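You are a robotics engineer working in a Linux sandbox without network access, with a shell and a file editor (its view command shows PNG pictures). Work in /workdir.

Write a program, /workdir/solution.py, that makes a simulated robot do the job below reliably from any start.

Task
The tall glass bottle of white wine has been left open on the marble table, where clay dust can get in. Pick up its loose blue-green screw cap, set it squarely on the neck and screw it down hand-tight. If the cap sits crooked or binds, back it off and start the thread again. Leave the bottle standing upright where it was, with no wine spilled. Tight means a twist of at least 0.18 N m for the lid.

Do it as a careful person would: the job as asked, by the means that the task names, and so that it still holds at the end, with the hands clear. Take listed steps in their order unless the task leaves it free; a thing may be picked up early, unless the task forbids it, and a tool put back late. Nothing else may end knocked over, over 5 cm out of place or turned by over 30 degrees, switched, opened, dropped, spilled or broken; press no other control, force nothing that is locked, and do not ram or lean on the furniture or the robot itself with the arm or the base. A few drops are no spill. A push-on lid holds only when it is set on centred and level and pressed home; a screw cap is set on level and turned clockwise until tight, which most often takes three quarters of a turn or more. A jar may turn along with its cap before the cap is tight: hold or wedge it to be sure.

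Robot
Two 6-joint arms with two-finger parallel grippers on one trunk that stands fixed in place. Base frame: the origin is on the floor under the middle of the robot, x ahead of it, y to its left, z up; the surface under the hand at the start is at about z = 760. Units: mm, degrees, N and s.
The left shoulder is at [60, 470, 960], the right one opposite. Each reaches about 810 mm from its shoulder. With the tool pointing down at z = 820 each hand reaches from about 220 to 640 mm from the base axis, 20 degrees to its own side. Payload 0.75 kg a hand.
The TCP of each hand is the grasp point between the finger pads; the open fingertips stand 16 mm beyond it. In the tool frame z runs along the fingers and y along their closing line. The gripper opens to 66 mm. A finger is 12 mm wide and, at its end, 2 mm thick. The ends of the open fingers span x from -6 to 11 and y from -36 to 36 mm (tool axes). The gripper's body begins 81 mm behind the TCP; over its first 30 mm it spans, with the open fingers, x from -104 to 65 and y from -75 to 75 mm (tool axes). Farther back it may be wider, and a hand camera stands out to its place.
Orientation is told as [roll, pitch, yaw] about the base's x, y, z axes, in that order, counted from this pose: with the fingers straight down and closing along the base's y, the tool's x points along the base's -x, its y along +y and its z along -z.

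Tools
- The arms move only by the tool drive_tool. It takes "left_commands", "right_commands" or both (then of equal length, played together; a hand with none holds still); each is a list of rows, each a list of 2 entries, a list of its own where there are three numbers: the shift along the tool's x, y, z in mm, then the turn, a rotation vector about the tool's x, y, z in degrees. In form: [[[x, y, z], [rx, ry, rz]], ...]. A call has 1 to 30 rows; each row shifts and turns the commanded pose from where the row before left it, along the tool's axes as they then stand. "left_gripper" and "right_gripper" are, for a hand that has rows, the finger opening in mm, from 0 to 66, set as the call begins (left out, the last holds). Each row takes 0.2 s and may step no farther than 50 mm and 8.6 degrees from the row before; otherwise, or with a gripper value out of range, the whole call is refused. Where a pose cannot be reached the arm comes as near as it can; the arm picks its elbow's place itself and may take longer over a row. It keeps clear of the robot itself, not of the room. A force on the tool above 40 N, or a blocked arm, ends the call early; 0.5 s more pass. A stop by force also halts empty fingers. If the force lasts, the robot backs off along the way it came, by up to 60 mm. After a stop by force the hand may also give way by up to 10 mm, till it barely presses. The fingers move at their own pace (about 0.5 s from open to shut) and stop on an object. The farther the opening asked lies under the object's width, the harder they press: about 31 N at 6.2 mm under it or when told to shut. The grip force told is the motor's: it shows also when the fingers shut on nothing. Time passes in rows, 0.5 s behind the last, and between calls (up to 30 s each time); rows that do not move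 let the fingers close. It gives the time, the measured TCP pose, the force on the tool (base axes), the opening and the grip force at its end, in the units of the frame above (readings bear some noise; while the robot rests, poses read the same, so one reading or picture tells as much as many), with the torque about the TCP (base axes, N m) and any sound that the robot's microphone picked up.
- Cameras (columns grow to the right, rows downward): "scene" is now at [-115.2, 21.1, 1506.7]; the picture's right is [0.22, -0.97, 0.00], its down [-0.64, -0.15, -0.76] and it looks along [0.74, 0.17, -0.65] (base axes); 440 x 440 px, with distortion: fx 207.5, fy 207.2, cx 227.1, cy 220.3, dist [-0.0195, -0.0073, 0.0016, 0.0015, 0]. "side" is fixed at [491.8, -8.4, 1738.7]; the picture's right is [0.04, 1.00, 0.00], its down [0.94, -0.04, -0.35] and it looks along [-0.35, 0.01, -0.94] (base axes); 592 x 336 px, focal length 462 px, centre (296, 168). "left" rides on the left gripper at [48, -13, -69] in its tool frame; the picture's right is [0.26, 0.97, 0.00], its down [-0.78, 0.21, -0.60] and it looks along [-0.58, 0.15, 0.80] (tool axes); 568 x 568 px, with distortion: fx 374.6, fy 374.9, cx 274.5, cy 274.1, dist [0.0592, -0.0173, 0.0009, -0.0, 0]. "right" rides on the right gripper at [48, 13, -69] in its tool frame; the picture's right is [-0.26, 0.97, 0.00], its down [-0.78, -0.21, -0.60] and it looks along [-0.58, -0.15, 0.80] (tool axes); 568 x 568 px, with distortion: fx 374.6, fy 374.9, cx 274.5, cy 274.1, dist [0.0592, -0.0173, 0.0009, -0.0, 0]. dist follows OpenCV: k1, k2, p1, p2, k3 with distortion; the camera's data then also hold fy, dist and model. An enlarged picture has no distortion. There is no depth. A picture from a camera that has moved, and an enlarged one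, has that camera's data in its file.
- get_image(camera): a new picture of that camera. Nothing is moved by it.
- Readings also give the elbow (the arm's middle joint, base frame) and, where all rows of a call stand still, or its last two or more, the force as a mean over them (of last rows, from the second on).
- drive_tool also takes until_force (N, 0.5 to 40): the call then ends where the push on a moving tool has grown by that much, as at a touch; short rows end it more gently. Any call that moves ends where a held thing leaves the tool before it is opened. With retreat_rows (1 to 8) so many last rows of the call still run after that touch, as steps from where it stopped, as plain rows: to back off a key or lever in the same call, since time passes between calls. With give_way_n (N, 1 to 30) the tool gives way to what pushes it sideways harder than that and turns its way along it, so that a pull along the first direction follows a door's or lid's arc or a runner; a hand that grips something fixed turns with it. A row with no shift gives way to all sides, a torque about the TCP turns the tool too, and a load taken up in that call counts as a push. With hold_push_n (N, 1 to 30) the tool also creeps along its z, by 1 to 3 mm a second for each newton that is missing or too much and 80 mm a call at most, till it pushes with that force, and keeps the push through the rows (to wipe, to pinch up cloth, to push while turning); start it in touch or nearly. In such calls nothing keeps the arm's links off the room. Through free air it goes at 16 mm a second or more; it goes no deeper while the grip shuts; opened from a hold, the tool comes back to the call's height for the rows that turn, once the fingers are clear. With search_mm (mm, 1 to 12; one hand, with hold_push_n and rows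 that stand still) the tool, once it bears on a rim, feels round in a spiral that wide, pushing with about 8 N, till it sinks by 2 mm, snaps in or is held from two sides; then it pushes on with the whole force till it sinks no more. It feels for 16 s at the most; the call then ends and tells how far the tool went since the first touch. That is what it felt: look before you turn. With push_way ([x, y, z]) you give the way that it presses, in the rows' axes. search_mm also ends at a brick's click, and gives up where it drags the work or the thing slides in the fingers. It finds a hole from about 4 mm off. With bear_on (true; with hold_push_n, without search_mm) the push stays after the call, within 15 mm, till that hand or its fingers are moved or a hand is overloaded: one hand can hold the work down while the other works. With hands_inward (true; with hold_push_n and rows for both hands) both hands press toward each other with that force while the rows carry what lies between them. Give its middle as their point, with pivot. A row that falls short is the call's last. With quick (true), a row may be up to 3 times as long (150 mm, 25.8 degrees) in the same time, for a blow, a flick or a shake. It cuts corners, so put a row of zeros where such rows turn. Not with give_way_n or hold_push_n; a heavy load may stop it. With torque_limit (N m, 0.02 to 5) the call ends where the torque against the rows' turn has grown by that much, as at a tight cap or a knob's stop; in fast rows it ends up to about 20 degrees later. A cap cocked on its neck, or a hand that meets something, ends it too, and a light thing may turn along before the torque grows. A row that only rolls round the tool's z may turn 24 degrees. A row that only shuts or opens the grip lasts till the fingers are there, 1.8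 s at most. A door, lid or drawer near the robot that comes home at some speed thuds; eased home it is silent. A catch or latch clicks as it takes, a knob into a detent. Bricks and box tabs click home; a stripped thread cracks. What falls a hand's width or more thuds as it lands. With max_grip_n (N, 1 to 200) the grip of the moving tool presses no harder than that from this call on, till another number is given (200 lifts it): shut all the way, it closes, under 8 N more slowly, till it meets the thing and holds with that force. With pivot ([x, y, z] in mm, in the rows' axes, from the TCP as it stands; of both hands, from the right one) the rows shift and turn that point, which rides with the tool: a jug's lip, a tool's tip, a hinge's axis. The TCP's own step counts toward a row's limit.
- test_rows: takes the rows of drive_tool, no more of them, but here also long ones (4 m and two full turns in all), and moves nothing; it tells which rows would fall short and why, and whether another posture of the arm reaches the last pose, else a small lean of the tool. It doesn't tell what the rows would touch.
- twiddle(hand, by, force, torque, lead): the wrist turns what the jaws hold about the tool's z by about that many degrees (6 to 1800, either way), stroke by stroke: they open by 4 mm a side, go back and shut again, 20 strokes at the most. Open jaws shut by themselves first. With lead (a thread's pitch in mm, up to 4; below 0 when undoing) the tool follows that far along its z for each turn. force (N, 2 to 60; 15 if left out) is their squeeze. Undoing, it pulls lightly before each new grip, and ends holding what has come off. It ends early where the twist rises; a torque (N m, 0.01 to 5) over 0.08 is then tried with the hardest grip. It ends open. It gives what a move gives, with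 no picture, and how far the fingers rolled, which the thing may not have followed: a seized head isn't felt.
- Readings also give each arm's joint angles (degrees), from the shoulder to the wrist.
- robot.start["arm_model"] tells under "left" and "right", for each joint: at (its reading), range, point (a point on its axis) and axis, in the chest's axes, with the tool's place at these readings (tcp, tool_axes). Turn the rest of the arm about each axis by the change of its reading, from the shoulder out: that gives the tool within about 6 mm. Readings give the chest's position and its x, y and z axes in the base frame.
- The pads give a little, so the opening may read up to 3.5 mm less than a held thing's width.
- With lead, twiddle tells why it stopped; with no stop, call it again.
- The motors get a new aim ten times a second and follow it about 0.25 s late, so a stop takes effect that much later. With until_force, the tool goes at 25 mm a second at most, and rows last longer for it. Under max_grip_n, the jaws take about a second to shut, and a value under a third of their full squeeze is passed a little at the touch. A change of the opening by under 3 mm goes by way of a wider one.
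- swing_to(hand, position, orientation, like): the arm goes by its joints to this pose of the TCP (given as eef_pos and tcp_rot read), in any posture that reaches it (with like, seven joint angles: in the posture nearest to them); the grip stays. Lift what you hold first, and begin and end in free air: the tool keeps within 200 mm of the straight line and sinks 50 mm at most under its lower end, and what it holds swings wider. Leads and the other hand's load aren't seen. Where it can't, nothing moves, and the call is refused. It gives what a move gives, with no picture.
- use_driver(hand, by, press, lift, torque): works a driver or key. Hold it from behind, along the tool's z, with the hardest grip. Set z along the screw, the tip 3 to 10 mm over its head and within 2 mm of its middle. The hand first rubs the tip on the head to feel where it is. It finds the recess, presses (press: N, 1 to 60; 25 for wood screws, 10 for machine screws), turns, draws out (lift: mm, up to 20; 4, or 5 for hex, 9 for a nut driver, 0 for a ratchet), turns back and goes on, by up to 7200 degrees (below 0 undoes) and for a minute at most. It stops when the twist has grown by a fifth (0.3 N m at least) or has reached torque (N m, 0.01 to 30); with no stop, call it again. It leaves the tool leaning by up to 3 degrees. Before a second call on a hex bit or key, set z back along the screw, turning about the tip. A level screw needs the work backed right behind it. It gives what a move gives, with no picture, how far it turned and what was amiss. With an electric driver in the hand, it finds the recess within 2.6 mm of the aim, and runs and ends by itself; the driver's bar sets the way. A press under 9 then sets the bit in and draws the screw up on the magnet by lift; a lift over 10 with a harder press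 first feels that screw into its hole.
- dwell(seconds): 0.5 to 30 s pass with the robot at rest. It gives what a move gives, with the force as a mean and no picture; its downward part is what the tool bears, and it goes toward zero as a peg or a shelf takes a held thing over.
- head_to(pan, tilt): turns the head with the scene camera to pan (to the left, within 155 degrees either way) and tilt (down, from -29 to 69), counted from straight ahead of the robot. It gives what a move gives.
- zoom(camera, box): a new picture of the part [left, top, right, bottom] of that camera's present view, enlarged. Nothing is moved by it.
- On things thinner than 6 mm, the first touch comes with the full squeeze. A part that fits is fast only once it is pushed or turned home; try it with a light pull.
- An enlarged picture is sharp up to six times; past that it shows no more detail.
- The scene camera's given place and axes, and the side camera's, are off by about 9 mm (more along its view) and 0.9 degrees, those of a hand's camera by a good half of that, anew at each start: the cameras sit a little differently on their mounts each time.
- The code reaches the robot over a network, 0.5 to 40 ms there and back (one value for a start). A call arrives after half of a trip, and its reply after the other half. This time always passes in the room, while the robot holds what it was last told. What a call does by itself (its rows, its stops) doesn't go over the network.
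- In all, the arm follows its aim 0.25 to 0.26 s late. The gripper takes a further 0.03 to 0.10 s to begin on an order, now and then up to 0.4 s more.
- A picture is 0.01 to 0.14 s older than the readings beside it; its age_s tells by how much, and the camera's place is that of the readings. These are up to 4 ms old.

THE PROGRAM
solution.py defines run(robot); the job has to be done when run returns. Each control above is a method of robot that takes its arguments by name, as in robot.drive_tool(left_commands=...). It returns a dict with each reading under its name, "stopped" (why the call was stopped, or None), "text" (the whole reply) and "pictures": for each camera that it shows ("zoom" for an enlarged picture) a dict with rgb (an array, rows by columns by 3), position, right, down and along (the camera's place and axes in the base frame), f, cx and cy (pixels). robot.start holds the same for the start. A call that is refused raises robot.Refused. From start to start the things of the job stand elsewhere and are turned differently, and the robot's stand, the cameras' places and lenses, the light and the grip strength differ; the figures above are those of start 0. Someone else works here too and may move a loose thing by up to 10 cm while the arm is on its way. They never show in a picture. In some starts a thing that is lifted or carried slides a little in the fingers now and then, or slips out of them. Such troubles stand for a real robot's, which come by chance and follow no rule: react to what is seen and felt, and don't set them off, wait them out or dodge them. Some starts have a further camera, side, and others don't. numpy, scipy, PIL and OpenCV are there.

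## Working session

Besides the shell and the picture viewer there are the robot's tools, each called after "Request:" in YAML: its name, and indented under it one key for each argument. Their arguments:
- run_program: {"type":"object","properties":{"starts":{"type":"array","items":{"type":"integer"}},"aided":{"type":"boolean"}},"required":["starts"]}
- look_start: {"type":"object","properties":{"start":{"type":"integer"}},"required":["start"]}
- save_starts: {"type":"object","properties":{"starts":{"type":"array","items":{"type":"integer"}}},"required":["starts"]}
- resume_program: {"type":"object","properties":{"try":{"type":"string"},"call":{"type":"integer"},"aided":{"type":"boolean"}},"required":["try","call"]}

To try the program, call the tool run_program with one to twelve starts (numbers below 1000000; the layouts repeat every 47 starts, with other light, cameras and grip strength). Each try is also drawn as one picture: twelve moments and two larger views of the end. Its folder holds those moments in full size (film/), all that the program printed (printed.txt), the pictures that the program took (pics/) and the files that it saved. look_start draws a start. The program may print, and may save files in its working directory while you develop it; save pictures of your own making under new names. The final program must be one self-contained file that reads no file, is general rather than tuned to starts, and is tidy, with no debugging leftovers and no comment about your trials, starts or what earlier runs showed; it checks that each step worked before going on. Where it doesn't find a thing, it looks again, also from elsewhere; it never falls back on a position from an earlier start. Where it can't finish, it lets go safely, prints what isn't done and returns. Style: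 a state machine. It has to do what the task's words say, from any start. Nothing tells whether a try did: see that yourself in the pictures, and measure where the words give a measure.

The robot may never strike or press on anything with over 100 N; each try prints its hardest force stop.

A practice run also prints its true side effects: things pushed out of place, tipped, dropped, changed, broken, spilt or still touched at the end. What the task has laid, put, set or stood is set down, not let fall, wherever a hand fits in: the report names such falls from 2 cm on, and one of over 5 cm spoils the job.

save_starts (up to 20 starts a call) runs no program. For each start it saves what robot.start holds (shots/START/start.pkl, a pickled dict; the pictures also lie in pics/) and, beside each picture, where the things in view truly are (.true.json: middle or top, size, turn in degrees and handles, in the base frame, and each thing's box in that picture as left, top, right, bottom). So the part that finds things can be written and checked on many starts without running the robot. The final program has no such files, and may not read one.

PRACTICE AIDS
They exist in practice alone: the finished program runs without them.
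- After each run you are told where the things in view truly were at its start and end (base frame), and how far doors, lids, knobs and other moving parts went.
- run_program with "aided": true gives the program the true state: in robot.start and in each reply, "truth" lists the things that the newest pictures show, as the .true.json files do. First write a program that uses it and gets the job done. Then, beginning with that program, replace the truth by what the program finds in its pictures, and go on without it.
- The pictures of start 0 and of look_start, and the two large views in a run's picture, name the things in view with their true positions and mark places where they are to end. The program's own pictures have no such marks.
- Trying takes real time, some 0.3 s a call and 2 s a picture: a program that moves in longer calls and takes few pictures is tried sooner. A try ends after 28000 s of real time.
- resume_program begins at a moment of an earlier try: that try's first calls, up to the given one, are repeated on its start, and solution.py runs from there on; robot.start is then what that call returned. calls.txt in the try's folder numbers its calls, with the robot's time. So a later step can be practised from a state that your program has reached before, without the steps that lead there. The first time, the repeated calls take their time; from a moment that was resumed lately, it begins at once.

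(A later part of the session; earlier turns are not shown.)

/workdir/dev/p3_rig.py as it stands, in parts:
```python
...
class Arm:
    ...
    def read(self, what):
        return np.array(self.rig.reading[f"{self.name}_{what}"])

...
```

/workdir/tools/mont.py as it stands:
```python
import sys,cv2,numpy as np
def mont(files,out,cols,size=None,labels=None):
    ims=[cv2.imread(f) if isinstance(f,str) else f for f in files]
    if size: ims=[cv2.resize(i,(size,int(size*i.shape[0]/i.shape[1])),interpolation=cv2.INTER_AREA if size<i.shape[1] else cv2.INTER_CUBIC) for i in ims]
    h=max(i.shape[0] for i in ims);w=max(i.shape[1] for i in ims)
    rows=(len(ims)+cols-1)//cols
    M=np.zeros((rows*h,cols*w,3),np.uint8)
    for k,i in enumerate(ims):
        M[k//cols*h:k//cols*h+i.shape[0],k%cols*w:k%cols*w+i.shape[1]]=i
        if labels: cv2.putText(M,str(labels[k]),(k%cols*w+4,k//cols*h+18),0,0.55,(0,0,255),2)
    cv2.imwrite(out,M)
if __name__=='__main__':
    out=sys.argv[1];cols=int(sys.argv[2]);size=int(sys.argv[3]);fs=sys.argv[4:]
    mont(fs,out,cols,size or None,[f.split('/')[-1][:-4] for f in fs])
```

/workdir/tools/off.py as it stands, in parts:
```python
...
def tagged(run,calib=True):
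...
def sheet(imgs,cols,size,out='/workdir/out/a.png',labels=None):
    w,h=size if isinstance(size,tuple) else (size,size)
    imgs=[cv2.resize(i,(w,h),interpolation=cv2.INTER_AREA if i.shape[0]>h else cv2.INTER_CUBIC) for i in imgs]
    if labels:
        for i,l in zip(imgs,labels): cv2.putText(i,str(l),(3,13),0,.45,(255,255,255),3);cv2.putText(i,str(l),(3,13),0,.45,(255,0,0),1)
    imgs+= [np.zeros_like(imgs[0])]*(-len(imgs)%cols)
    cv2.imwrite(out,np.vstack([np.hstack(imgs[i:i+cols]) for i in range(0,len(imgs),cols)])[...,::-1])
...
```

```bash
cd /workdir && cat dev/p3_rig.py dev/p4_things.py dev/p5_vision.py
```

```text
# ---------------------------------------------------------------- the robot

OUT_OF_REACH = "out of reach"


class Trouble(Exception):
    """A step did not work out."""


class Arm:
    """One arm in terms of true tool poses. Its commands lead each joint by what friction holds it back."""

    def __init__(self, rig, name):
        self.rig, self.name, self.chain = rig, name, rig.chains[name]
        self.command = self.told()
        self.learned = np.zeros((2, 6))

    def read(self, what):
        return np.array(self.rig.reading[f"{self.name}_{what}"])

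    def told(self):
        turn = Rotation.from_euler("xyz", self.read("tcp_rot"), degrees=True).as_matrix()
        return Pose(self.read("eef_pos"), turn @ FINGERS_DOWN)

    def joints(self):
        return self.read("joint angles")[JOINTS]

    def opening(self):
        return float(self.read("gripper_width"))

    def offsets(self):
        return self.rig.calibration.offsets(self.name)

    def tool(self):
        return self.rig.calibration.true(self.name, self.joints(), self.told())

    def posture(self, told=None):
        """True joint angles, finer than their readings, for the told pose or one near it."""
        q = self.joints()
        for _ in range(2):
            miss = (told or self.told()).minus(self.chain.pose(q))
            q = q + np.linalg.lstsq(np.r_[self.chain.jacobian(q), 0.03 * np.eye(6)], np.r_[miss, np.zeros(6)], rcond=None)[0]
        return q + self.offsets()

    def postures(self, poses):
        """True joint angles along true poses, each nearest to the one before."""
        out, q = [], self.posture()
        for pose in poses:
            q = self.chain.nearest(pose, q)
            if q is None:
                raise Trouble(f"the {self.name} arm cannot reach {np.round(pose.p)}")
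            out.append(q)
        return out

    def leads(self, q):
        """How far a command must lead each joint to move it down (first row) or up (second row)."""
        lever = np.hypot(*(self.chain.frames(q)[2][4] - self.chain.shoulder)[:2]) - 250
        middle, half = [0, -0.0035 * lever, -0.1, 0, 0, 0], [0.15, 0.8 + 0.0017 * lever, 0.5, 0.2, 0.3, 0.2]
        return middle + np.outer([-1, 1], half) + self.learned

    def aims(self, route, speed):
        """Aims through true postures at `speed` mm a row, and the sense in which each joint moves last."""
        q, aims, sense = self.posture(), [], np.zeros(6, int)
        lead = self.posture(self.command) - q
        for goal in route:
            fine = [self.chain.pose(between) for between in np.linspace(q, goal, 9)]
            steps = 8 * np.array([b.minus(a) for a, b in zip(fine, fine[1:])])
            count = max(np.linalg.norm(steps[:, :3], axis=1).max() / speed, np.abs(goal - q).max() / 9,
                        np.linalg.norm(steps[:, 3:], axis=1).max() / min(7.0, 0.4 * speed + 2))
            moving = np.abs(goal - q) > 0.02
            sense[moving] = np.sign(goal - q)[moving]
            for between in np.linspace(q, goal, int(count) + 2)[1:]:
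                lead = np.where(sense, np.choose(sense > 0, self.leads(between)), lead)
                aims.append(self.chain.pose(between + lead - self.offsets()))
            q = goal
        return aims, sense

    def rows(self, aims):
        rows, last = [], self.command
        for aim in aims:
            way = aim.minus(last)
            count = int(max(np.linalg.norm(way[:3]) / 48, np.linalg.norm(way[3:]) / 8.3)) + 1
            poses = [last.plus(way * share) for share in np.linspace(0, 1, count + 1)]
            steps = [a.inverse() * b for a, b in zip(poses, poses[1:])]
            rows += [[step.p.tolist(), rotvec(step.R).tolist()] for step in steps]
            last = aim
        return rows

    def drive(self, aims, **options):
        """Play aims (poses as the motors count them). Returns why it stopped, if it did."""
        return self.rig.drive({self: aims}, **options)

    def go(self, route, speed=30.0, learn=0.0):
        """Move through true postures; `learn` is the share of the last miss that is put down to friction."""
        aims, sense = self.aims(route, speed)
        before, stopped = self.posture(), self.drive(aims)
        if stopped and stopped != OUT_OF_REACH:
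            raise Trouble(f"the {self.name} arm was stopped: {stopped}")
        if not stopped:
            miss = (route[-1] - self.posture()) * sense
            miss = np.where(np.abs(self.posture() - before) < 0.05, np.maximum(miss, 0.15), miss)
            self.learned[(sense > 0).astype(int), range(6)] += learn * sense * np.clip(miss, -0.8, 0.8)
            self.learned = np.clip(self.learned, -1.2, 1.2)
        return stopped

    def swing(self, route):
        """Go by the joints. Past a straight wrist the robot has to find its own way."""
        if self.go(route, learn=0.5):
            q = route[-1] - self.offsets()
            aim = self.chain.pose(q)
            turn = Rotation.from_matrix(aim.R @ FINGERS_DOWN).as_euler("xyz", degrees=True)
            stopped = self.rig.call("swing_to", hand=self.name, position=aim.p.tolist(), orientation=turn.tolist(),
                                    like=np.insert(q, 2, 0.0).tolist())["stopped"]
            self.command = self.told() if stopped else aim
            if stopped:
                raise Trouble(f"the {self.name} arm was stopped: {stopped}")

    def line(self, goal, speed=15.0, learn=0.5):
        """Go straight to a true pose."""
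        start = self.tool()
        way = goal.minus(start)
        count = int(max(np.linalg.norm(way[:3]) / speed, np.linalg.norm(way[3:]) / 5)) + 1
        route = self.postures([start.plus(way * share) for share in np.linspace(0, 1, count + 1)[1:]])
        self.go(route, 1.6 * speed + 8, learn)

    def correct(self, goal, height, learn=0.7):
        """One small move toward a true pose. The sticky lifting joints rest while the height is good enough."""
        q, miss = self.posture(), goal.minus(self.tool())
        weights = np.array([3, 3, 1.5 if abs(miss[2]) > height else 0.2, 1.2, 1.2, 1.2])
        jacobian, free = self.chain.jacobian(q) * weights[:, None], np.ones(6)
        for least in (0, 0.06, 0.06):
            step = np.linalg.lstsq(np.r_[jacobian * free, 0.3 * np.eye(6)], np.r_[miss * weights, np.zeros(6)], rcond=None)[0]
            free *= np.abs(step) > least * np.array([0.5, 2, 2.5, 1.5, 1.5, 3])
        self.go([q + step * free], 8.0, learn)

    def settle(self, goal, across=0.7, height=1.5, tries=8):
        """Correct the command until the tool stands at a true pose. Returns what is missing."""
        for _ in range(tries):
            miss = goal.minus(self.tool())
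            if np.hypot(*miss[:2]) < across and abs(miss[2]) < height and np.linalg.norm(miss[3:]) < 1.5:
                break
            self.correct(goal, height)
        return goal.minus(self.tool())

    def ease(self):
        """Stop straining against friction and against what the hand holds or touches."""
        q = self.posture()
        self.drive([self.chain.pose(q + self.leads(q).mean(0) - self.offsets())])

    def grip(self, opening):
        """Set the fingers and wait for them. Returns the opening that they reach."""
        self.drive([self.command] * 3, **{f"{self.name}_gripper": opening})
        return self.opening()


class Rig:
    """The robot's arms, cameras and latest readings."""

    def __init__(self, robot):
        self.robot, self.reading = robot, dict(robot.start)
        chest = Pose(np.array(self.reading["chest position"]), np.array(self.reading["chest axes"]).T)
        self.chains = {hand: Chain(self.reading["arm_model"][hand], chest) for hand in HANDS}
        self.calibration = Calibration(self.chains)
        self.arms = {hand: Arm(self, hand) for hand in HANDS}

    def call(self, control, **arguments):
        reply = getattr(self.robot, control)(**arguments)
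        self.reading.update(reply)
        return reply

    def look(self, camera, box=None):
        if box is None:
            picture = self.call("get_image", camera=camera)["pictures"][camera]
        else:
            picture = self.call("zoom", camera=camera, box=[float(b) for b in box])["pictures"]["zoom"]
        view = View(camera, picture, self.arms[camera].joints() if camera in HANDS else None)
        view.pose = self.calibration.camera_pose(view)
        return view

    def drive(self, aims, **options):
        """Play the aims of one arm or of both. Returns why it stopped, if it did."""
        rows = {arm: arm.rows(path) for arm, path in aims.items()}
        length, stopped = max(map(len, rows.values())), None
        for first in range(0, length, 30):
            part = {f"{arm.name}_commands": (own + [[[0, 0, 0], [0, 0, 0]]] * (length - len(own)))[first:first + 30]
                    for arm, own in rows.items()}
            reply = self.call("drive_tool", **part, **options)
            stopped = reply["stopped"] or (OUT_OF_REACH if OUT_OF_REACH in reply["text"] else None)
            if stopped:
                break
        for arm, path in aims.items():
            arm.command = arm.told() if stopped else path[-1]
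        return stopped


# ---------------------------------------------------------------- the things

TABLE = 760.0
CAP_RADIUS, CAP_HEIGHT = 16.5, 24.0
BOTTLE_HEIGHT = 296.0
BOTTLE_PROFILE = np.array([(0, 37), (3, 39.5), (115, 39.5), (140, 37.5), (165, 32), (190, 25), (215, 18), (235, 14),
                           (245, 13.3), (270, 13), (272, 15.5), (276, 14.3), (296, 14.3)])


def bottle_radius(height):
    return np.interp(height, *BOTTLE_PROFILE.T)


@dataclass
class Body:
    """A round thing: a point on its axis, the axis, and how well its outline matched a picture."""
    p: np.ndarray
    axis: np.ndarray = field(default_factory=UP.copy)
    match: float = 0.0
    covariance: np.ndarray = None

    def seen_from(self, pose):
        return Body(pose.inner(self.p), self.axis @ pose.R, self.match)

    def carried_by(self, pose):
        return Body(pose.outer(self.p), pose.R @ self.axis, self.match)

    @property
    def tilt(self):
        return angle_between(self.axis, UP)


@dataclass
class Shape:
    """Edges of a round thing. Walls are (radius, height, radius, height). Rings are (radius, height, kind), where
    "top" and "bottom" end the thing, "near" shows on the camera's side and "all" shows all round."""
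    walls: list
    rings: list
    spacing: float

    def outline(self, body, eye):
        """Points on the edges seen from `eye`, the edges' directions and the outward directions there."""
        above = (eye - body.p) @ body.axis
        toward = eye - body.p - above * body.axis
        distance, toward = np.linalg.norm(toward), unit(toward)
        side, parts = np.cross(body.axis, toward), []
        for r0, h0, r1, h1 in self.walls:
            count = max(int(abs(h1 - h0) / self.spacing), 1)
            share, slope = (np.arange(count) + 0.5) / count, (r1 - r0) / (h1 - h0)
            r, h = r0 + (r1 - r0) * share, h0 + (h1 - h0) * share
            turn = np.arccos(np.clip((r - slope * (h - above)) / distance, -1, 1))
            parts += [np.c_[r, h, sign * turn, np.full((count, 3), (slope, 0, 1)), np.zeros(count)] for sign in (1, -1)]
        for r, h, kind in self.rings:
            rim = np.arccos(min(r / distance, 1))
            end = {"top": 1, "bottom": -1}.get(kind, 0)
            first, last = {"all": (-np.pi, np.pi), "near": (-rim - 0.4, rim + 0.4)}.get(kind) or (
                (rim, 2 * np.pi - rim) if end * (above - h) > 0 else (-rim, rim))
            count = int(2 * np.pi * r / self.spacing / (1 if kind == "all" else 2))
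            turn = first + (last - first) * (np.arange(count) + 0.5) / count
            parts.append(np.c_[np.full((count, 2), (r, h)), turn, np.full((count, 4), (0, 1, 0, end))])
        self.group = np.concatenate([np.full(len(p), i) for i, p in enumerate(parts)])
        r, h, turn, d_radius, d_turn, d_height, end = np.concatenate(parts).T[..., None]
        radial, around = np.cos(turn) * toward + np.sin(turn) * side, np.cos(turn) * side - np.sin(turn) * toward
        return body.p + r * radial + h * body.axis, d_radius * radial + d_turn * around + d_height * body.axis, \
            radial + end * body.axis


CAP = Shape([(16.0, 4.5, 16.0, 18.5), (16.4, 20, 16.4, 23)], [(16.0, 0, "bottom"), (16.0, 23.8, "top")], 1.0)
NECK = Shape([(13.8, -15, 13.8, -1), (13.3, -22, 13.3, -17), (13.3, -45, 13.3, -27)], [(13.0, 0, "top"), (15.7, -24, "near")], 1.0)


# ---------------------------------------------------------------- vision

def sample(image, pixels):
    pixels = np.asarray(pixels, np.float32)
    return cv2.remap(image, pixels[..., 0], pixels[..., 1], cv2.INTER_LINEAR, borderMode=cv2.BORDER_REPLICATE)


def tealness(colours):
    """Near 1 on the cap's blue-green, about 0 on greys and lower on warm colours."""
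    red, green, blue = np.moveaxis(colours, -1, 0)
    return ((green + blue) / 2 - 0.35 * np.abs(green - blue) - red) / (colours.max(-1) + 18)


def edges_of(shape, body, view):
    """The shape's edge points, their pixels and the outward normals in the picture."""
    points, along, outward = shape.outline(body, view.pose.p)
    pixels = view.project(points)
    normals = unit(view.project(points + 0.1 * along) - pixels) @ [[0, 1], [-1, 0]]
    return points, pixels, normals * np.sign(((view.project(points + 0.1 * outward) - pixels) * normals).sum(1))[:, None]


class Edges:
    """How much a picture looks like an edge at given pixels, across given outward normals."""

    def __init__(self, view, blur):
        self.view, self.blur = view, max(blur, 0.8)
        self.colours = cv2.GaussianBlur(view.rgb.astype(np.float32), (0, 0), self.blur)
        self.faint = 0.1 * np.percentile(self.colours[::4, ::4], 90) + 3

    def across(self, pixels, normals, distance):
        return sample(self.colours, pixels - distance * normals), sample(self.colours, pixels + distance * normals)

    def __call__(self, pixels, normals):
        inside, outside = self.across(pixels, normals, self.blur)
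        step = np.linalg.norm(inside - outside, axis=-1)
        return step / (step + self.faint) * self.view.shows(pixels, 2) * self.likeness(pixels, normals)


class GlassEdges(Edges):
    """Glass is darker and greener than what lies behind it, unless that is dark itself."""

    def likeness(self, pixels, normals):
        inside, outside = self.across(pixels, normals, 1.5 * self.blur)
        darker = (outside - inside).mean(-1) / self.faint
        return np.maximum(np.clip(0.6 + 2 * darker, 0.3, 1), np.clip(1.3 - outside.mean(-1) / (4 * self.faint), 0, 0.8))


class CapEdges(Edges):
    """The cap's colour lies on the inside only."""

    def likeness(self, pixels, normals):
        inside, outside = map(tealness, self.across(pixels, normals, 2.2 * self.blur + 1))
        return np.clip((inside - outside - 0.02) / 0.12, 0, 1) * np.clip((0.13 - outside) / 0.1, 0.1, 1)


def slide(shape, body, edges, reach, depth):
    """Places, up to `reach` mm across the view and `depth` mm along it, where the outline matches best."""
    view, found = edges.view, []
    eye, distance = view.pose.p, np.linalg.norm(body.p - view.pose.p)
    steps = np.arange(-reach * view.scale(body.p), reach * view.scale(body.p) + 0.1, 1.3 * edges.blur)
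    shifts = np.stack(np.meshgrid(steps, steps), -1).reshape(-1, 2)
    for farther in distance + np.linspace(-depth, depth, 2 * int(depth / (0.035 * distance) + 0.5) + 1) * (depth > 0.0175 * distance):
        _, pixels, normals = edges_of(shape, Body(eye + farther * unit(body.p - eye), body.axis), view)
        every = slice(None, None, max(len(pixels) // 70, 1))
        scores = edges(pixels[every, None] + shifts, normals[every, None]).mean(0)
        grid = scores.reshape(len(steps), -1)
        for best in np.flatnonzero((grid == ndimage.maximum_filter(grid, 5)) & (grid > 0.85 * grid.max())):
            found.append(Body(eye + farther * view.rays(view.project(body.p) + shifts[best])[0], body.axis, scores[best]))
    return sorted(found, key=lambda place: -place.match)


def fit(shape, body, levels, guess, sigma):
    """Refine a body's place and tilt on ever finer edges. `sigma`: how far x, y, z and tilt may be off the guess."""
    prior, view = 1 / np.r_[sigma, sigma[3], 1e-3] ** 2, levels[0].view
    for edges in np.repeat(levels, 3):
        scale, spread = view.scale(body.p), 1.6 * edges.blur
        points, pixels, normals = edges_of(shape, body, view)
        offsets = np.linspace(-2.4 * spread, 2.4 * spread, 21)
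        strength = edges(pixels[:, None] + offsets[:, None] * normals[:, None], normals[:, None])
        peaks = (strength[:, 1:-1] >= strength[:, :-2]) & (strength[:, 1:-1] > strength[:, 2:])
        merit = peaks * strength[:, 1:-1] ** 2 * np.exp(-0.5 * (offsets[1:-1] / spread) ** 2)
        rows, best = np.arange(len(points)), merit.argmax(1)
        a, b, c = (strength[rows, best + i] for i in range(3))
        miss = offsets[best + 1] + (offsets[1] - offsets[0]) * np.clip((a - c) / np.minimum(2 * (a + c - 2 * b), -1e-6), -0.5, 0.5)
        weight = merit[rows, best] / (1 + (miss / spread) ** 2) / ((0.2 * scale) ** 2 + 0.5)
        gain = np.stack([((view.project(points + 0.1 * e) - pixels) * normals).sum(1) * 10 for e in np.eye(3)], 1)
        gain = np.c_[gain, np.radians(np.cross(points - body.p, gain))]
        off = np.r_[body.p - guess.p, np.degrees(np.cross(guess.axis, body.axis))]
        covariance = np.linalg.inv(np.diag(prior) + gain.T * weight @ gain)
        step = covariance @ (gain.T @ (weight * miss) - prior * off)
        shown = max(view.shows(pixels, 2).sum(), 0.6 * len(points))
        body = Body(body.p + step[:3], rot(step[3:]) @ body.axis, np.sqrt(merit[rows, best]).sum() / shown, covariance)
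        body.last, body.view = (pixels, normals, miss / scale, merit[rows, best], shape.group), view
    return body


def locate(shape, kind, view, guess, reach, sigma):
    """The best fit of a shape within `reach` mm of a guess."""
    levels = [kind(view, blur * shape.spacing * view.scale(guess.p)) for blur in (0.55, 0.3, 0.15)]
    ray = unit(guess.p - view.pose.p)
    depth = 1.5 / np.linalg.norm(ray / sigma[:3])
    starts = slide(shape, guess, levels[0], reach, depth)[:4] or [guess]
    return max((fit(shape, start, levels, guess, sigma) for start in starts), key=lambda body: body.match)
```

```bash
cd /workdir && cat dev/p6_plan.py dev/c2.py dev/rec.py tools/off.py
```

```text
# ---------------------------------------------------------------- planning

HAND_BOXES = [((-27, 27), (-76, 76), (-112, -80)), ((-106, -27), (-25, 25), (-135, -81)),
              ((27, 66), (-28, 28), (-105, -60)), ((-40, 40), (-35, 35), (-230, -112))]
HAND_BODY = np.array([point for box in HAND_BOXES for point in
                      itertools.product(*(np.linspace(low, high, (high - low) // 18 + 2) for low, high in box))])
FULLY_OPEN, LOOSE = 66.0, 50.0
HOLD_DEPTH = 53.0
HOLD_RUN_UP, PICK_RUN_UP = 75.0, 80.0


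def finger_points(opening):
    return np.array([(x, side * (opening / 2 + thick * (3 + 25 * s)), 16 - 86 * s) for s in np.linspace(0, 1, 8)
                     for x in np.linspace(-6 - 30 * s, 11 + 25 * s, 3) for thick in (0, 1) for side in (1, -1)])


def hand_points(opening):
    return np.r_[HAND_BODY, finger_points(opening)]


def bottle_clearance(points, mouth):
    above = points[:, 2] - mouth[2]
    beside = np.hypot(*(points[:, :2] - mouth[:2]).T) - bottle_radius(BOTTLE_HEIGHT + above)
    return np.where(above > 0, np.hypot(np.maximum(beside, 0), above), beside).min()


def gap_between(some, others):
    return KDTree(some).query(others, distance_upper_bound=80)[0].min().clip(max=80)


def backed_off(pose, distance):
    return pose.shifted(-distance * pose.R[:, 2])


def pick_pose(cap, axes):
    """The tool's pose for a cap on the table: near the fingertips, which stay clear of the table."""
    return Pose(np.r_[cap[:2], cap[2] + 8.0] - 6.5 * axes[:, 2], axes)


def turning_pose(cap, towards, lean):
    """The tool's pose for a cap on the neck: deep in the fingers and clear of the glass."""
    return Pose(cap + 3.0 * UP, leaning(towards, lean))


def holding_pose(mouth, towards, lean):
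    return Pose(mouth - HOLD_DEPTH * UP, leaning(towards, lean))


@dataclass
class Plan:
    capper: str
    lean: float
    stroke: tuple
    holder: str = None
    hold_way: float = 0.0
    hold_lean: float = 90.0
    merit: float = 0.0


class Planner:
    """Chooses the hands, their ways of approach and paths that keep clear of the bottle and of each other."""

    def __init__(self, chains):
        self.chains = chains

    def posture(self, hand, pose, spare=20.0):
        """Joint angles with the least wrist roll for a pose that is neither far out nor cramped, else None."""
        chain = self.chains[hand]
        wrist = pose.p - chain.hand * pose.R[:, 2] - chain.shoulder
        if chain.spare_reach(pose) < spare or np.hypot(*wrist[:2]) < 125:
            return None
        options = [q for q in chain.solutions(pose) if -95 < q[4] < 116]
        return min(options, key=lambda q: abs(q[3]) + abs(q[5]), default=None)

    def straight_way(self, hand, point):
        return azimuth(point - self.chains[hand].shoulder)

    def holds(self, hand, mouth):
        """Ways to take the neck from the side, each with its drawback."""
        straight = self.straight_way(hand, mouth)
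        for lean, turn in itertools.product((90, 78), (0, 15, -15, 30, -30)):
            pose = holding_pose(mouth, straight + turn, lean)
            if all(self.posture(hand, backed_off(pose, d), 15) is not None for d in (0, HOLD_RUN_UP)):
                if bottle_clearance(pose.outer(HAND_BODY), mouth) > 12:
                    yield straight + turn, lean, 0.2 * abs(turn) + 0.5 * (90 - lean)

    def turning_ways(self, hand, mouth, lean):
        """Compass ways from which the hand can work on the neck and hover over it."""
        straight = self.straight_way(hand, mouth)
        for way in straight + np.arange(-100, 101, 5):
            postures = [self.posture(hand, turning_pose(mouth + height * UP, way, lean), spare)
                        for height, spare in ((-8, 30), (60, 8))]
            if all(q is not None and abs(q[4]) > 15 for q in postures):
                yield way

    def plans(self, mouth):
        """Ways to do the job at the bottle, the best first."""
        found = []
        for (capper, holder), lean in itertools.product((HANDS, HANDS[::-1]), (45, 53)):
            ways = list(self.turning_ways(capper, mouth, lean))
            if not ways:
                continue
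            capping = [turning_pose(mouth - 8 * UP, way, lean).outer(hand_points(LOOSE)) for way in ways]
            for hold_way, hold_lean, drawback in [*self.holds(holder, mouth), (None, None, 60)]:
                free = ways
                if hold_way is not None:
                    holding = KDTree(holding_pose(mouth, hold_way, hold_lean).outer(hand_points(26)))
                    gaps = [holding.query(points, distance_upper_bound=25)[0] for points in capping]
                    free = [way for way, gap in zip(ways, gaps) if gap.min() > 8 and gap[:len(HAND_BODY)].min() > 20]
                for (i, low), (j, high) in itertools.combinations(enumerate(free), 2):
                    if 5 <= j - i <= 10 and high - low < 5 * (j - i) + 1:
                        skewed = abs((low + high) / 2 - self.straight_way(capper, mouth))
                        spare = min(self.chains[capper].spare_reach(turning_pose(mouth, way, lean)) for way in (low, high))
                        merit = high - low - drawback - 0.2 * skewed - (lean - 45) + 0.2 * min(spare, 70)
                        found.append(Plan(capper, lean, (high, low), hold_way and holder, hold_way, hold_lean, merit))
        return sorted(found, key=lambda plan: -plan.merit)

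    def pick(self, hand, cap, lean, mouth):
        """The best pose to take the cap from the table, and its merit."""
        best, distance = (None, -np.inf), np.linalg.norm(cap - self.chains[hand].shoulder)
        for turn in range(-70, 71, 10):
            pose = pick_pose(cap, leaning(self.straight_way(hand, cap) + turn, lean))
            stations = [pose, backed_off(pose, PICK_RUN_UP / 2), backed_off(pose, PICK_RUN_UP)]
            postures = [self.posture(hand, station) for station in stations]
            if any(q is None for q in postures):
                continue
            room = min(bottle_clearance(station.outer(hand_points(FULLY_OPEN)), mouth) for station in stations)
            straight_wrist = max(14 - min(abs(q[4]) for q in postures), 0) * (2.0 if turn else 0.3)
            merit = min(room, 20) + 0.3 * min(room, 40) - 0.15 * abs(turn) - straight_wrist - 0.04 * distance
            if room > 8 and merit > best[1]:
                best = pose, merit
        return best

    def choose(self, cap, mouth):
        """The plan and the pick that go best together."""
        options = {}
        for plan in self.plans(mouth):
            if (plan.capper, plan.lean) not in options:
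                pose, merit = self.pick(plan.capper, cap, plan.lean, mouth)
                options[plan.capper, plan.lean] = plan.merit + merit, plan, pose
        merit, plan, pose = max(options.values(), key=lambda option: option[0], default=(0, None, None))
        if pose is None:
            raise Trouble("no hand can take the cap and bring it to the neck")
        return plan, pose

    def clearance(self, hand, q, shape, mouth, other):
        tool, _, joints = self.chains[hand].frames(q)
        points = tool.outer(shape)
        forearm = np.linspace(joints[2], joints[4], 10)
        return min(bottle_clearance(points, mouth), bottle_clearance(forearm, mouth) - 45, points[:, 2].min() - TABLE,
                   other.query(points, distance_upper_bound=60)[0].min(), 60)

    def route(self, hand, start, goal, opening, mouth, other):
        """Postures that lead from `start` to `goal` clear of the bottle, the table and the other hand's points."""
        chain, shape, other = self.chains[hand], hand_points(opening), KDTree(other)

        def room(a, b):
            count = int(np.abs(b - a).max() / 4) + 3
            return min(self.clearance(hand, q, shape, mouth, other) for q in np.linspace(a, b, count))

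        def detours(q):
            pose = chain.pose(q)
            inward = unit((chain.shoulder - pose.p) * [1, 1, 0])
            level = unit(pose.R[:, 2] * [1, 1, 0] + 1e-3 * inward)
            shifts = [70 * UP, -60 * level, 70 * inward, 100 * UP - 60 * level, 130 * UP + 110 * inward,
                      max(mouth[2] + 70 - pose.p[2], 40) * UP]
            return [[]] + [[via] for via in (chain.nearest(pose.shifted(shift), q) for shift in shifts) if via is not None]

        wanted = min(30, room(start, start) - 4, room(goal, goal) - 4)
        routes = sorted((a + b + [goal] for a in detours(start) for b in detours(goal)), key=len)
        best, most = None, 5.0
        for route in routes:
            least = min(room(a, b) for a, b in zip([start] + route, route))
            if least >= wanted:
                return route
            if least > most:
                best, most = route, least
        if best is None:
            raise Trouble(f"no clear path for the {hand} hand")
        return best
SURVEY = [(54, 360, 1150, 44, 10, 0), (32, 340, 1130, 59, 25, 0), (44, 390, 1128, 54, 45, 0), (60, 330, 1130, 14, 35, 0),
          (34, 310, 1160, 4, 5, 0), (42, 360, 1140, 39, 22, 30), (24, 380, 1135, 29, 40, -20)]
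def run(robot):
    rec=Rec(robot);r=Rig(rec);P=Planner(r.chains);A=r.arms;out=open('diag.txt','w');ref={}
    def look(cam,tag,at=None,half=None):
        box=None
        if at is not None:
            v=ref[cam];u=np.clip(v.project(at),half,v.size[0]-half);box=[u[0]-half,u[1]-half,u[0]+half,u[1]+half]
        v=r.look(cam,box);rec.log[-1][1]['tag']=tag
        if at is None: ref[cam]=v
        return v
    def TB():
        t=rec.truth('white wine bottle');return np.r_[t['centre'][:2],1056.]
    def TC(): 
        t=rec.truth('lid');return np.array(t['centre']) if t else None
    def say(tag,miss=None): print(f"[{len(rec.log)-1}] {tag} t={r.reading['t']:.0f}",'' if miss is None else miss.round(1),rec.tr(),file=out)
    def go(a,pose,opening=66):
        o=A[HANDS[a.name=='left']];q=P.posture(a.name,pose,5)
        a.swing(P.route(a.name,a.posture(),q,opening,B,o.tool().outer(hand_points(o.opening()))))
    def lost(a):
        if a.opening()<20:
            print('DROPPED');r.call('dwell',seconds=2);look('scene','dropped');say('dropped');return True
    try:
        r.call('head_to',pan=0,tilt=48)
        V=[]
        for az,rad,z,way,lean,roll in SURVEY:
            aims={}
            for h,s in zip(HANDS,(-1,1)):
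                ch=r.chains[h];p=np.r_[(ch.shoulder+rad*heading(s*az))[:2],z]
                aims[A[h]]=A[h].aims([[q for q in ch.solutions(Pose(p,leaning(s*way,lean)@rot([0,0,-s*roll]))) if q[4]>0][0]],35)[0]
            r.drive(aims);V+=[look(h,'survey') for h in HANDS]
        look('scene','scene')
        V+=[look('scene','tile',[560,y,830],70) for y in (150,-150)]
        n=r.calibration.fit(V);print(n,r.calibration.values.round(1).tolist(),file=out)
        ref['scene'].pose=r.calibration.camera_pose(ref['scene'])
        look('scene','wide',[420,30,860],110)
        B=TB();look('scene','bottle',B-[0,0,170],50);C=TC();look('scene','cap',C,37);B=TB();C=TC()
        for attempt in range(3):
            plan,G=P.choose(C,B);h=plan.capper;a=A[h];print(plan,file=out);G=G.shifted(3*UP)
            go(a,backed_off(G,PICK_RUN_UP));look(h,'prepick');look('scene','bottle2',B-[0,0,170],50);say('prepick')
            moved=np.linalg.norm(TC()-C)+np.linalg.norm(TB()-B);B=TB();C=TC()
            if moved<4: break
            print('MOVED');say('MOVED');a.line(a.tool().shifted(60*UP))
        g=backed_off(G,30);a.line(g);m=a.settle(g,2,3);look(h,'near');say('near',m)
        if np.linalg.norm(TC()-C)>4: print('MOVED1');return
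        a.line(G.shifted(2*UP),8);m=a.settle(G,1.5,1.5);look(h,'at');say('at',m)
        w=a.grip(0);look(h,'shut');say(f'shut {w}')
        a.line(G.shifted(25*UP));a.line(backed_off(G,PICK_RUN_UP).shifted(15*UP));look(h,'lift');say(f'lift {a.opening()}')
        local=G.inner(C-12*UP)
        def over(way,height,back=0):
            R=leaning(way,plan.lean);return Pose(B+height*UP-back*heading(way)-R@local,R)
        hi,lo=plan.stroke;way=hi if h=='right' else lo
        go(a,over(way,52,60),32);look(h,'standby');say(f'standby {a.opening()}')
        if lost(a): return
        if np.linalg.norm(TB()-B)>4: print('MOVED2');return
        local=a.tool().inner(TC()-12*UP);look(h,'zstandby',B,110)
        k=plan.holder and A[plan.holder]
        if k:
            H=holding_pose(B,plan.hold_way,plan.hold_lean)
            go(k,backed_off(H,HOLD_RUN_UP));look(k.name,'prehold');say('prehold')
            if np.linalg.norm(TB()-B)>4: print('MOVED3');return
        for height,back in((24,14),(17,0)):
            g=over(way,height,back);a.line(g);m=a.settle(g,1,2);look(h,'hover');look(h,'zhover',B+(height-8)*UP,150);look('scene','shover',B+10*UP,37)
            if k: look(k.name,'khover',B+10*UP,80)
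            say(f'hover {a.opening()}',m)
            if lost(a): return
        seated=False
        for attempt in range(8):
            want=B+[(0,0,0),(0,0,0),(1,0,0),(0,1,0),(-1,0,0),(0,-1,0),(1,1,0),(-1,-1,0)][attempt]
            t=a.tool();g=Pose(t.p+want+12*UP-TC(),g.R);zs=[];a.line(g.shifted(7*UP));a.settle(g.shifted(6*UP),.7,2);z=4
            for i in range(14):
                z-=2.5;a.correct(g.shifted(z*UP),0,learn=np.array([.5,0,0,.5,.5,.5]));m=a.tool().minus(g);zs.append('(%.1f %.1f)'%(np.hypot(*m[:2]),m[2]))
                if m[2]-z>8: break
            look(h,'seated' if m[2]<-12 else 'retry');look(h,'zseated' if m[2]<-12 else 'zretry',B,150);look('scene','sseated',B,37)
            say(f'down {" ".join(zs)}')
            if m[2]<-12: seated=True;break
            a.line(g.shifted(17*UP));look(h,'hover');look(h,'zhover',B+9*UP,150)
        if not seated: return
        cap=a.tool().outer(local)+12*UP
        a.ease();a.grip(66);a.line(backed_off(a.tool(),25));look(h,'released');look(h,'zreleased',B-12*UP,130);say('released')
        if k:
            look(k.name,'prehold2');k.line(backed_off(H,30));look(k.name,'nearhold');k.line(H);m=k.settle(H,1.2,3);look(k.name,'athold');w=k.grip(0);look(k.name,'held');say(f'hold {w}',m)
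        total=0;stops=0;N=int(round((hi-lo)/7));ways=np.linspace(hi,lo,N+1)
        def part(i,push):
            a.go(a.postures([turning_pose(cap-push*UP,w,plan.lean) for w in np.linspace(ways[i],ways[i+1],3)[1:]]))
            rec.log[-1][1]['tag']=f'part{i}'
            return r.reading[h+'_torque'][2]
        def back():
            a0=azimuth(a.tool().R[:,2]);a.go(a.postures([turning_pose(cap,w,plan.lean) for w in np.linspace(a0,hi,int(abs(hi-a0)/6.5)+2)[1:]]),learn=.5)
        a.line(turning_pose(cap,way,plan.lean));a.grip(LOOSE);back();a.settle(turning_pose(cap,hi,plan.lean),1.5,2)
        dry=np.array([part(i,0) for i in range(N)]);print('dry',dry,file=out);back()
        for n in range(12):
            g=turning_pose(cap,hi,plan.lean);m=a.settle(g,1.2,2)
            if n==0: look(h,'loose')
            a.ease();w=a.grip(0)
            if n==0: look(h,'regrip')
            a0=azimuth(a.tool().R[:,2]);ex=[];op=[];hz=[]
            for i in range(N):
                ex.append(part(i,3 if k else 20)-dry[i]);op.append(a.opening());hz.append((k or a).read('torque')[2])
                if ex[-1]>0.3 or op[-1]<w-1.5 or (stops and i>=2): break
            turned=a0-azimuth(a.tool().R[:,2]);total+=turned;cap[2]-=turned/100
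            look(h,'stroke')
            say(f"stroke {turned:.0f} total {total:.0f} G {r.reading[h+'_gripper_force']} ex {np.round(ex,2)} w {w} {op[-1]} hz {np.round(hz,2)}")
            a.ease();a.grip(LOOSE);stops+=bool(stops or max(ex)>.3 or op[-1]<w-1.5)
            if stops==2: break
            back()
        a.grip(66);t=a.tool();a.line(backed_off(t,25))
        if k: k.ease();k.grip(66);k.line(backed_off(k.tool(),HOLD_RUN_UP))
        look(h,'done');look(h,'zdone',B-12*UP,130);a.line(backed_off(t,90))
        look('scene','end',B-[0,0,150],50);say('end')
    except Trouble as e: print('TROUBLE',e)
    finally: rec.save();out.close()


import pickle as _pickle, time as _time
np.set_printoptions(precision=2, suppress=True, linewidth=170)
class Rec:
    def __init__(s,robot):
        s._r=robot;s.start=robot.start;s.Refused=robot.Refused;s.log=[('start',{},robot.start)]
    def __getattr__(s,name):
        def call(**k):
            try: d=getattr(s._r,name)(**k)
            except s.Refused as e:
                s.log.append((name,k,{'refused':str(e)}));raise
            s.log.append((name,k,d));return d
        return call
    def save(s):
        for n,k,d in s.log:
            for c in (d.get('pictures') or {}).values():
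                if not isinstance(c['rgb'],bytes): c['rgb']=cv2.imencode('.png',c['rgb'])[1].tobytes()
        _pickle.dump(s.log,open('log.pkl','wb'))
    def truth(s,name):
        for n,k,d in s.log[::-1]:
            for t in d.get('truth') or []:
                if t['name']==name: return t
    def tr(s):
        f=lambda t: t and (t.get('centre'),'yaw',t.get('yaw'),'tilt',t.get('tilt'),{k:v for k,v in t.items() if k not in('name','centre','yaw','tilt','size','foot_top_z')} or '')
        return f"B{f(s.truth('white wine bottle'))} C{f(s.truth('lid'))}".replace("'",'').replace('.0,',',').replace(', ',' ')
import pickle,sys,glob,time
import numpy as np
np.set_printoptions(precision=2,suppress=True,linewidth=190)
for f in sorted(glob.glob('/workdir/dev/p[0-9]*.py')): exec(compile(open(f).read(),f,'exec'))
def loadlog(run):
    L=pickle.load(open(f'/workdir/runs/{run}/log.pkl','rb'))
    for n,k,d in L:
        for c in (d.get('pictures') or {}).values():
            if isinstance(c['rgb'],bytes): c['rgb']=cv2.imdecode(np.frombuffer(c['rgb'],np.uint8),1)
    return L
def chains_of(st):
    chest=Pose(np.array(st['chest position']),np.array(st['chest axes']).T)
    return {h:Chain(st['arm_model'][h],chest) for h in HANDS}
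def views_of(L):
    last={};out=[]
    for k,(n,a,d) in enumerate(L):
        last.update(d)
        for cn,c in (d.get('pictures') or {}).items():
            cam=a['camera'] if cn=='zoom' else cn
            v=View(cam,c,np.array(last[cam+'_joint angles'])[JOINTS] if cam in HANDS else None);v.k=k;v.zoom=cn=='zoom';v.last=dict(last);out.append(v)
    return out
def told(d,h): return Pose(np.array(d[h+'_eef_pos']),Rotation.from_euler('xyz',d[h+'_tcp_rot'],degrees=True).as_matrix()@FINGERS_DOWN)
sys.path.insert(0,'/workdir/tools')
from mont import mont
def calibrated(run,nsurvey=24):
    L=loadlog(run);ch=chains_of(L[0][2]);V=[v for v in views_of(L) if v.camera!='side' and v.k>0]
    c=Calibration(ch);S=[v for v in V if v.k<=nsurvey+2 and (v.camera in HANDS or v.zoom)];c.fit(S)
    for v in V:
        if v not in S: v.pose=c.camera_pose(v)
    return L,V,c,S
def rectify(v,B,z0,z1,half,s):
    d=unit((B-v.pose.p)*[1,1,0]);side=np.cross(d,UP)
    zz,xx=np.meshgrid(np.arange(z1,z0,-1/s),np.arange(-half,half,1/s),indexing='ij')
    u=v.project(B*[1,1,0]+zz[...,None]*UP+xx[...,None]*side).astype(np.float32)
    return cv2.remap(v.rgb,u[...,0],u[...,1],cv2.INTER_CUBIC)[...,::-1].copy()
def tagged(run,calib=True):
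    L=loadlog(run);ch=chains_of(L[0][2]);V=[v for v in views_of(L) if v.camera!='side' and v.k>0]
    for v in V:
        v.tag=L[v.k][1].get('tag');v.truth={}
        for n,a,d in L[:v.k+1]:
            for t in d.get('truth') or []: v.truth[t['name']]=t
    c=Calibration(ch);f=f'/workdir/runs/{run}/cal.pkl'
    import os
    if calib:
        if os.path.exists(f): c.values=pickle.load(open(f,'rb'))
        else: c.fit([v for v in V if v.tag in('survey','tile')]);pickle.dump(c.values,open(f,'wb'))
    for v in V:
        v.pose=c.camera_pose(v)
        if v.camera in HANDS: v.tool=c.true(v.camera,v.joints,told(v.last,v.camera));v.opening=v.last[v.camera+'_gripper_width']
    return L,V,c
def sheet(imgs,cols,size,out='/workdir/out/a.png',labels=None):
    w,h=size if isinstance(size,tuple) else (size,size)
    imgs=[cv2.resize(i,(w,h),interpolation=cv2.INTER_AREA if i.shape[0]>h else cv2.INTER_CUBIC) for i in imgs]
    if labels:
        for i,l in zip(imgs,labels): cv2.putText(i,str(l),(3,13),0,.45,(255,255,255),3);cv2.putText(i,str(l),(3,13),0,.45,(255,0,0),1)
    imgs+= [np.zeros_like(imgs[0])]*(-len(imgs)%cols)
    cv2.imwrite(out,np.vstack([np.hstack(imgs[i:i+cols]) for i in range(0,len(imgs),cols)])[...,::-1])
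def overlay(e,k=2,crop=True):
    px,n,miss,mer,g=e.last;im=cv2.resize((255*(e.view.rgb/255.)**.75).astype(np.uint8),None,fx=k,fy=k,interpolation=cv2.INTER_CUBIC)
    for p,m in zip(px,mer): cv2.circle(im,tuple(((p+.5)*k*16-8).astype(int).tolist()),20,(255,0,0) if m>.15 else (255,0,255),-1,cv2.LINE_AA,4)
    if crop:
        c=(px.min(0)+px.max(0))/2*k;h=int(np.ptp(px,axis=0).max()*k*.6);im=cv2.getRectSubPix(im,(2*h,2*h),tuple(c))
    return im
def TB(v): return np.r_[v.truth['white wine bottle']['centre'][:2],1056.]
def TC(v): return np.array(v.truth['lid']['centre'])
R23=['023_start%d'%s for s in range(103,110)]
```

```bash
cd /workdir && cat > /tmp/a.py <<'E'
exec(open('/workdir/tools/off.py').read())
L,V,c=tagged('023_start104')
print([(v.k,v.camera,v.tag) for v in V if v.tag!='survey'])
sel=[v for v in V if v.tag not in('survey','tile','stroke')]
sheet([v.rgb for v in sel],7,280,labels=[f'{v.camera[0]} {v.tag}' for v in sel])
E
python3 /tmp/a.py; cat runs/023_start104/diag.txt
```

```text
[(23, 'scene', 'scene'), (24, 'scene', 'tile'), (25, 'scene', 'tile'), (26, 'scene', 'wide'), (27, 'scene', 'bottle'), (28, 'scene', 'cap'), (30, 'right', 'prepick'), (31, 'scene', 'bottle2'), (33, 'right', 'near'), (36, 'right', 'at'), (38, 'right', 'shut'), (41, 'right', 'lift'), (43, 'right', 'standby'), (44, 'right', 'zstandby'), (46, 'left', 'prehold'), (48, 'right', 'hover'), (49, 'right', 'zhover'), (50, 'scene', 'shover'), (51, 'left', 'khover'), (54, 'right', 'hover'), (55, 'right', 'zhover'), (56, 'scene', 'shover'), (57, 'left', 'khover'), (71, 'right', 'seated'), (72, 'right', 'zseated'), (73, 'scene', 'sseated'), (77, 'right', 'released'), (78, 'right', 'zreleased'), (79, 'left', 'prehold2'), (81, 'left', 'nearhold'), (83, 'left', 'athold'), (85, 'left', 'held'), (99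, 'right', 'loose'), (102, 'right', 'regrip'), (110, 'right', 'stroke'), (123, 'right', 'stroke'), (136, 'right', 'stroke'), (149, 'right', 'stroke'), (162, 'right', 'stroke'), (169, 'right', 'stroke'), (177, 'right', 'stroke'), (185, 'right', 'done'), (186, 'right', 'zdone'), (188, 'scene', 'end')]
[ 89  77 103  98  96  90  49  44  47  30 109 120  63  60  24  22] [-1.3, -0.4, 0.4, 1.8, 2.0, -0.2, 1.2, 4.0, -12.5, -0.4, 0.1, 0.0, 3.1, 0.0, -0.4, -6.4, -0.1, 2.5, -0.9, 1.9, -0.8, -0.3, -0.3, -0.1, 0.5, 7.6, 1.3, -1.0, -0.3, -0.4]
Plan(capper='right', lean=45, stroke=(np.float64(85.50132229688805), np.float64(35.50132229688804)), holder='left', hold_way=-53.809235263194104, hold_lean=90, merit=np.float64(62.95692599093053))
[31] prepick t=23  B([360 60 908.0] yaw -10 tilt 0 ) C([370 -70 772.0] yaw -180 tilt 0 )
[33] near t=25 [-0.9 -0.1  1.4  0.5  0.2 -0.1] B([360 60 908.0] yaw -10 tilt 0 ) C([370 -70 772.0] yaw -180 tilt 0 )
[36] at t=27 [-0.  -0.5 -0.   0.8  0.6 -0.9] B([360 60 908.0] yaw -10 tilt 0 ) C([370 -70 772.0] yaw -180 tilt 0 )
[38] shut 31.8 t=28  B([360 60 908.0] yaw -10 tilt 0 ) C([375 -72 774.0] yaw -180 tilt 2 )
[41] lift 31.7 t=31  B([360 60 908.0] yaw -10 tilt 0 ) C([337 -119 841.0] yaw 180 tilt 1 )
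[43] standby 31.7 t=34  B([360 60 908.0] yaw -10 tilt 0 ) C([361 -1 1117.0] yaw -148 tilt 1 )
[46] prehold t=38  B([360 60 908.0] yaw -10 tilt 0 ) C([361 -1 1118.0] yaw -148 tilt 1 )
[51] hover 31.7 t=39 [-0.2 -0.6  1.6  0.7  1.   0.6] B([360 60 908.0] yaw -10 tilt 0 ) C([361 47 1090.0] yaw -148 tilt 1 )
[57] hover 31.7 t=41 [ 0.5  0.2  1.3  0.2  0.  -0.2] B([360 60 908.0] yaw -10 tilt 0 ) C([361 60 1083.0] yaw -147 tilt 1 )
[73] down (1.0 1.5) (0.9 -2.8) (0.8 -6.2) (0.8 -5.9) (0.5 -9.9) (0.5 -10.4) (0.9 -16.3) (0.9 -17.5) (0.9 -17.4) (1.3 -17.6) (1.0 -17.6) (1.1 -17.8) t=51  B([360 60 908.0] yaw -10 tilt 0 ) C([360 60 1050.0] yaw -147 tilt 0 )
[78] released t=54  B([360 60 908.0] yaw -10 tilt 0 ) C([360 60 1050.0] yaw -148 tilt 0 )
[85] hold 26.8 t=58 [-0.2 -0.   1.5  0.  -0.4 -0. ] B([360 60 908.0] yaw -10 tilt 0 ) C([361 60 1051.0] yaw -148 tilt 0 )
dry [ 0.22  0.15  0.09 -0.04  0.1   0.13  0.18]
[110] stroke 50 total 50 G 22.5 ex [0.   0.03 0.08 0.08 0.05 0.06 0.02] w 31.5 31.5 hz [ 0.04 -0.11  0.01 -0.09 -0.07 -0.16 -0.13] t=82  B([363 60 908.0] yaw -10 tilt 1 ) C([365 61 1050.0] yaw 162 tilt 1 )
[123] stroke 50 total 100 G 22.0 ex [0.06 0.04 0.03 0.1  0.01 0.07 0.06] w 31.5 31.5 hz [ 0.02  0.    0.01 -0.14 -0.07 -0.1  -0.13] t=97  B([362 60 908.0] yaw -10 tilt 1 ) C([364 60 1050.0] yaw 113 tilt 1 )
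[136] stroke 50 total 151 G 21.4 ex [0.08 0.05 0.03 0.06 0.06 0.08 0.  ] w 31.6 31.6 hz [ 0.02 -0.12  0.08 -0.15 -0.12 -0.05  0.04] t=111  B([363 61 908.0] yaw -10 tilt 1 ) C([365 61 1049.0] yaw 62 tilt 1 )
[149] stroke 51 total 202 G 22.1 ex [ 0.07 -0.01  0.03  0.09 -0.01  0.02  0.07] w 31.6 31.5 hz [ 0.01  0.02  0.08 -0.08 -0.14 -0.12 -0.1 ] t=125  B([363 61 908.0] yaw -10 tilt 1 ) C([366 61 1049.0] yaw 11 tilt 1 )
[162] stroke 50 total 251 G 21.9 ex [0.04 0.03 0.03 0.07 0.03 0.12 0.2 ] w 31.5 31.5 hz [ 0.06  0.06  0.   -0.18 -0.13  0.01 -0.04] t=140  B([364 61 908.0] yaw -10 tilt 1 ) C([366 62 1048.0] yaw -39 tilt 1 )
[169] stroke 7 total 258 G 22.3 ex [0.3] w 31.9 31.9 hz [-0.12] t=148  B([362 60 908.0] yaw -10 tilt 0 ) C([363 60 1048.0] yaw -46 tilt 0 )
[177] stroke 15 total 273 G 21.9 ex [0.28 0.39] w 31.3 31.4 hz [-0.17 -0.25] t=155  B([362 60 908.0] yaw -11 tilt 0 ) C([362 59 1048.0] yaw -54 tilt 0 )
[188] end t=165  B([362 61 908.0] yaw -11 tilt 0 ) C([362 61 1048.0] yaw -54 tilt 0 )
```

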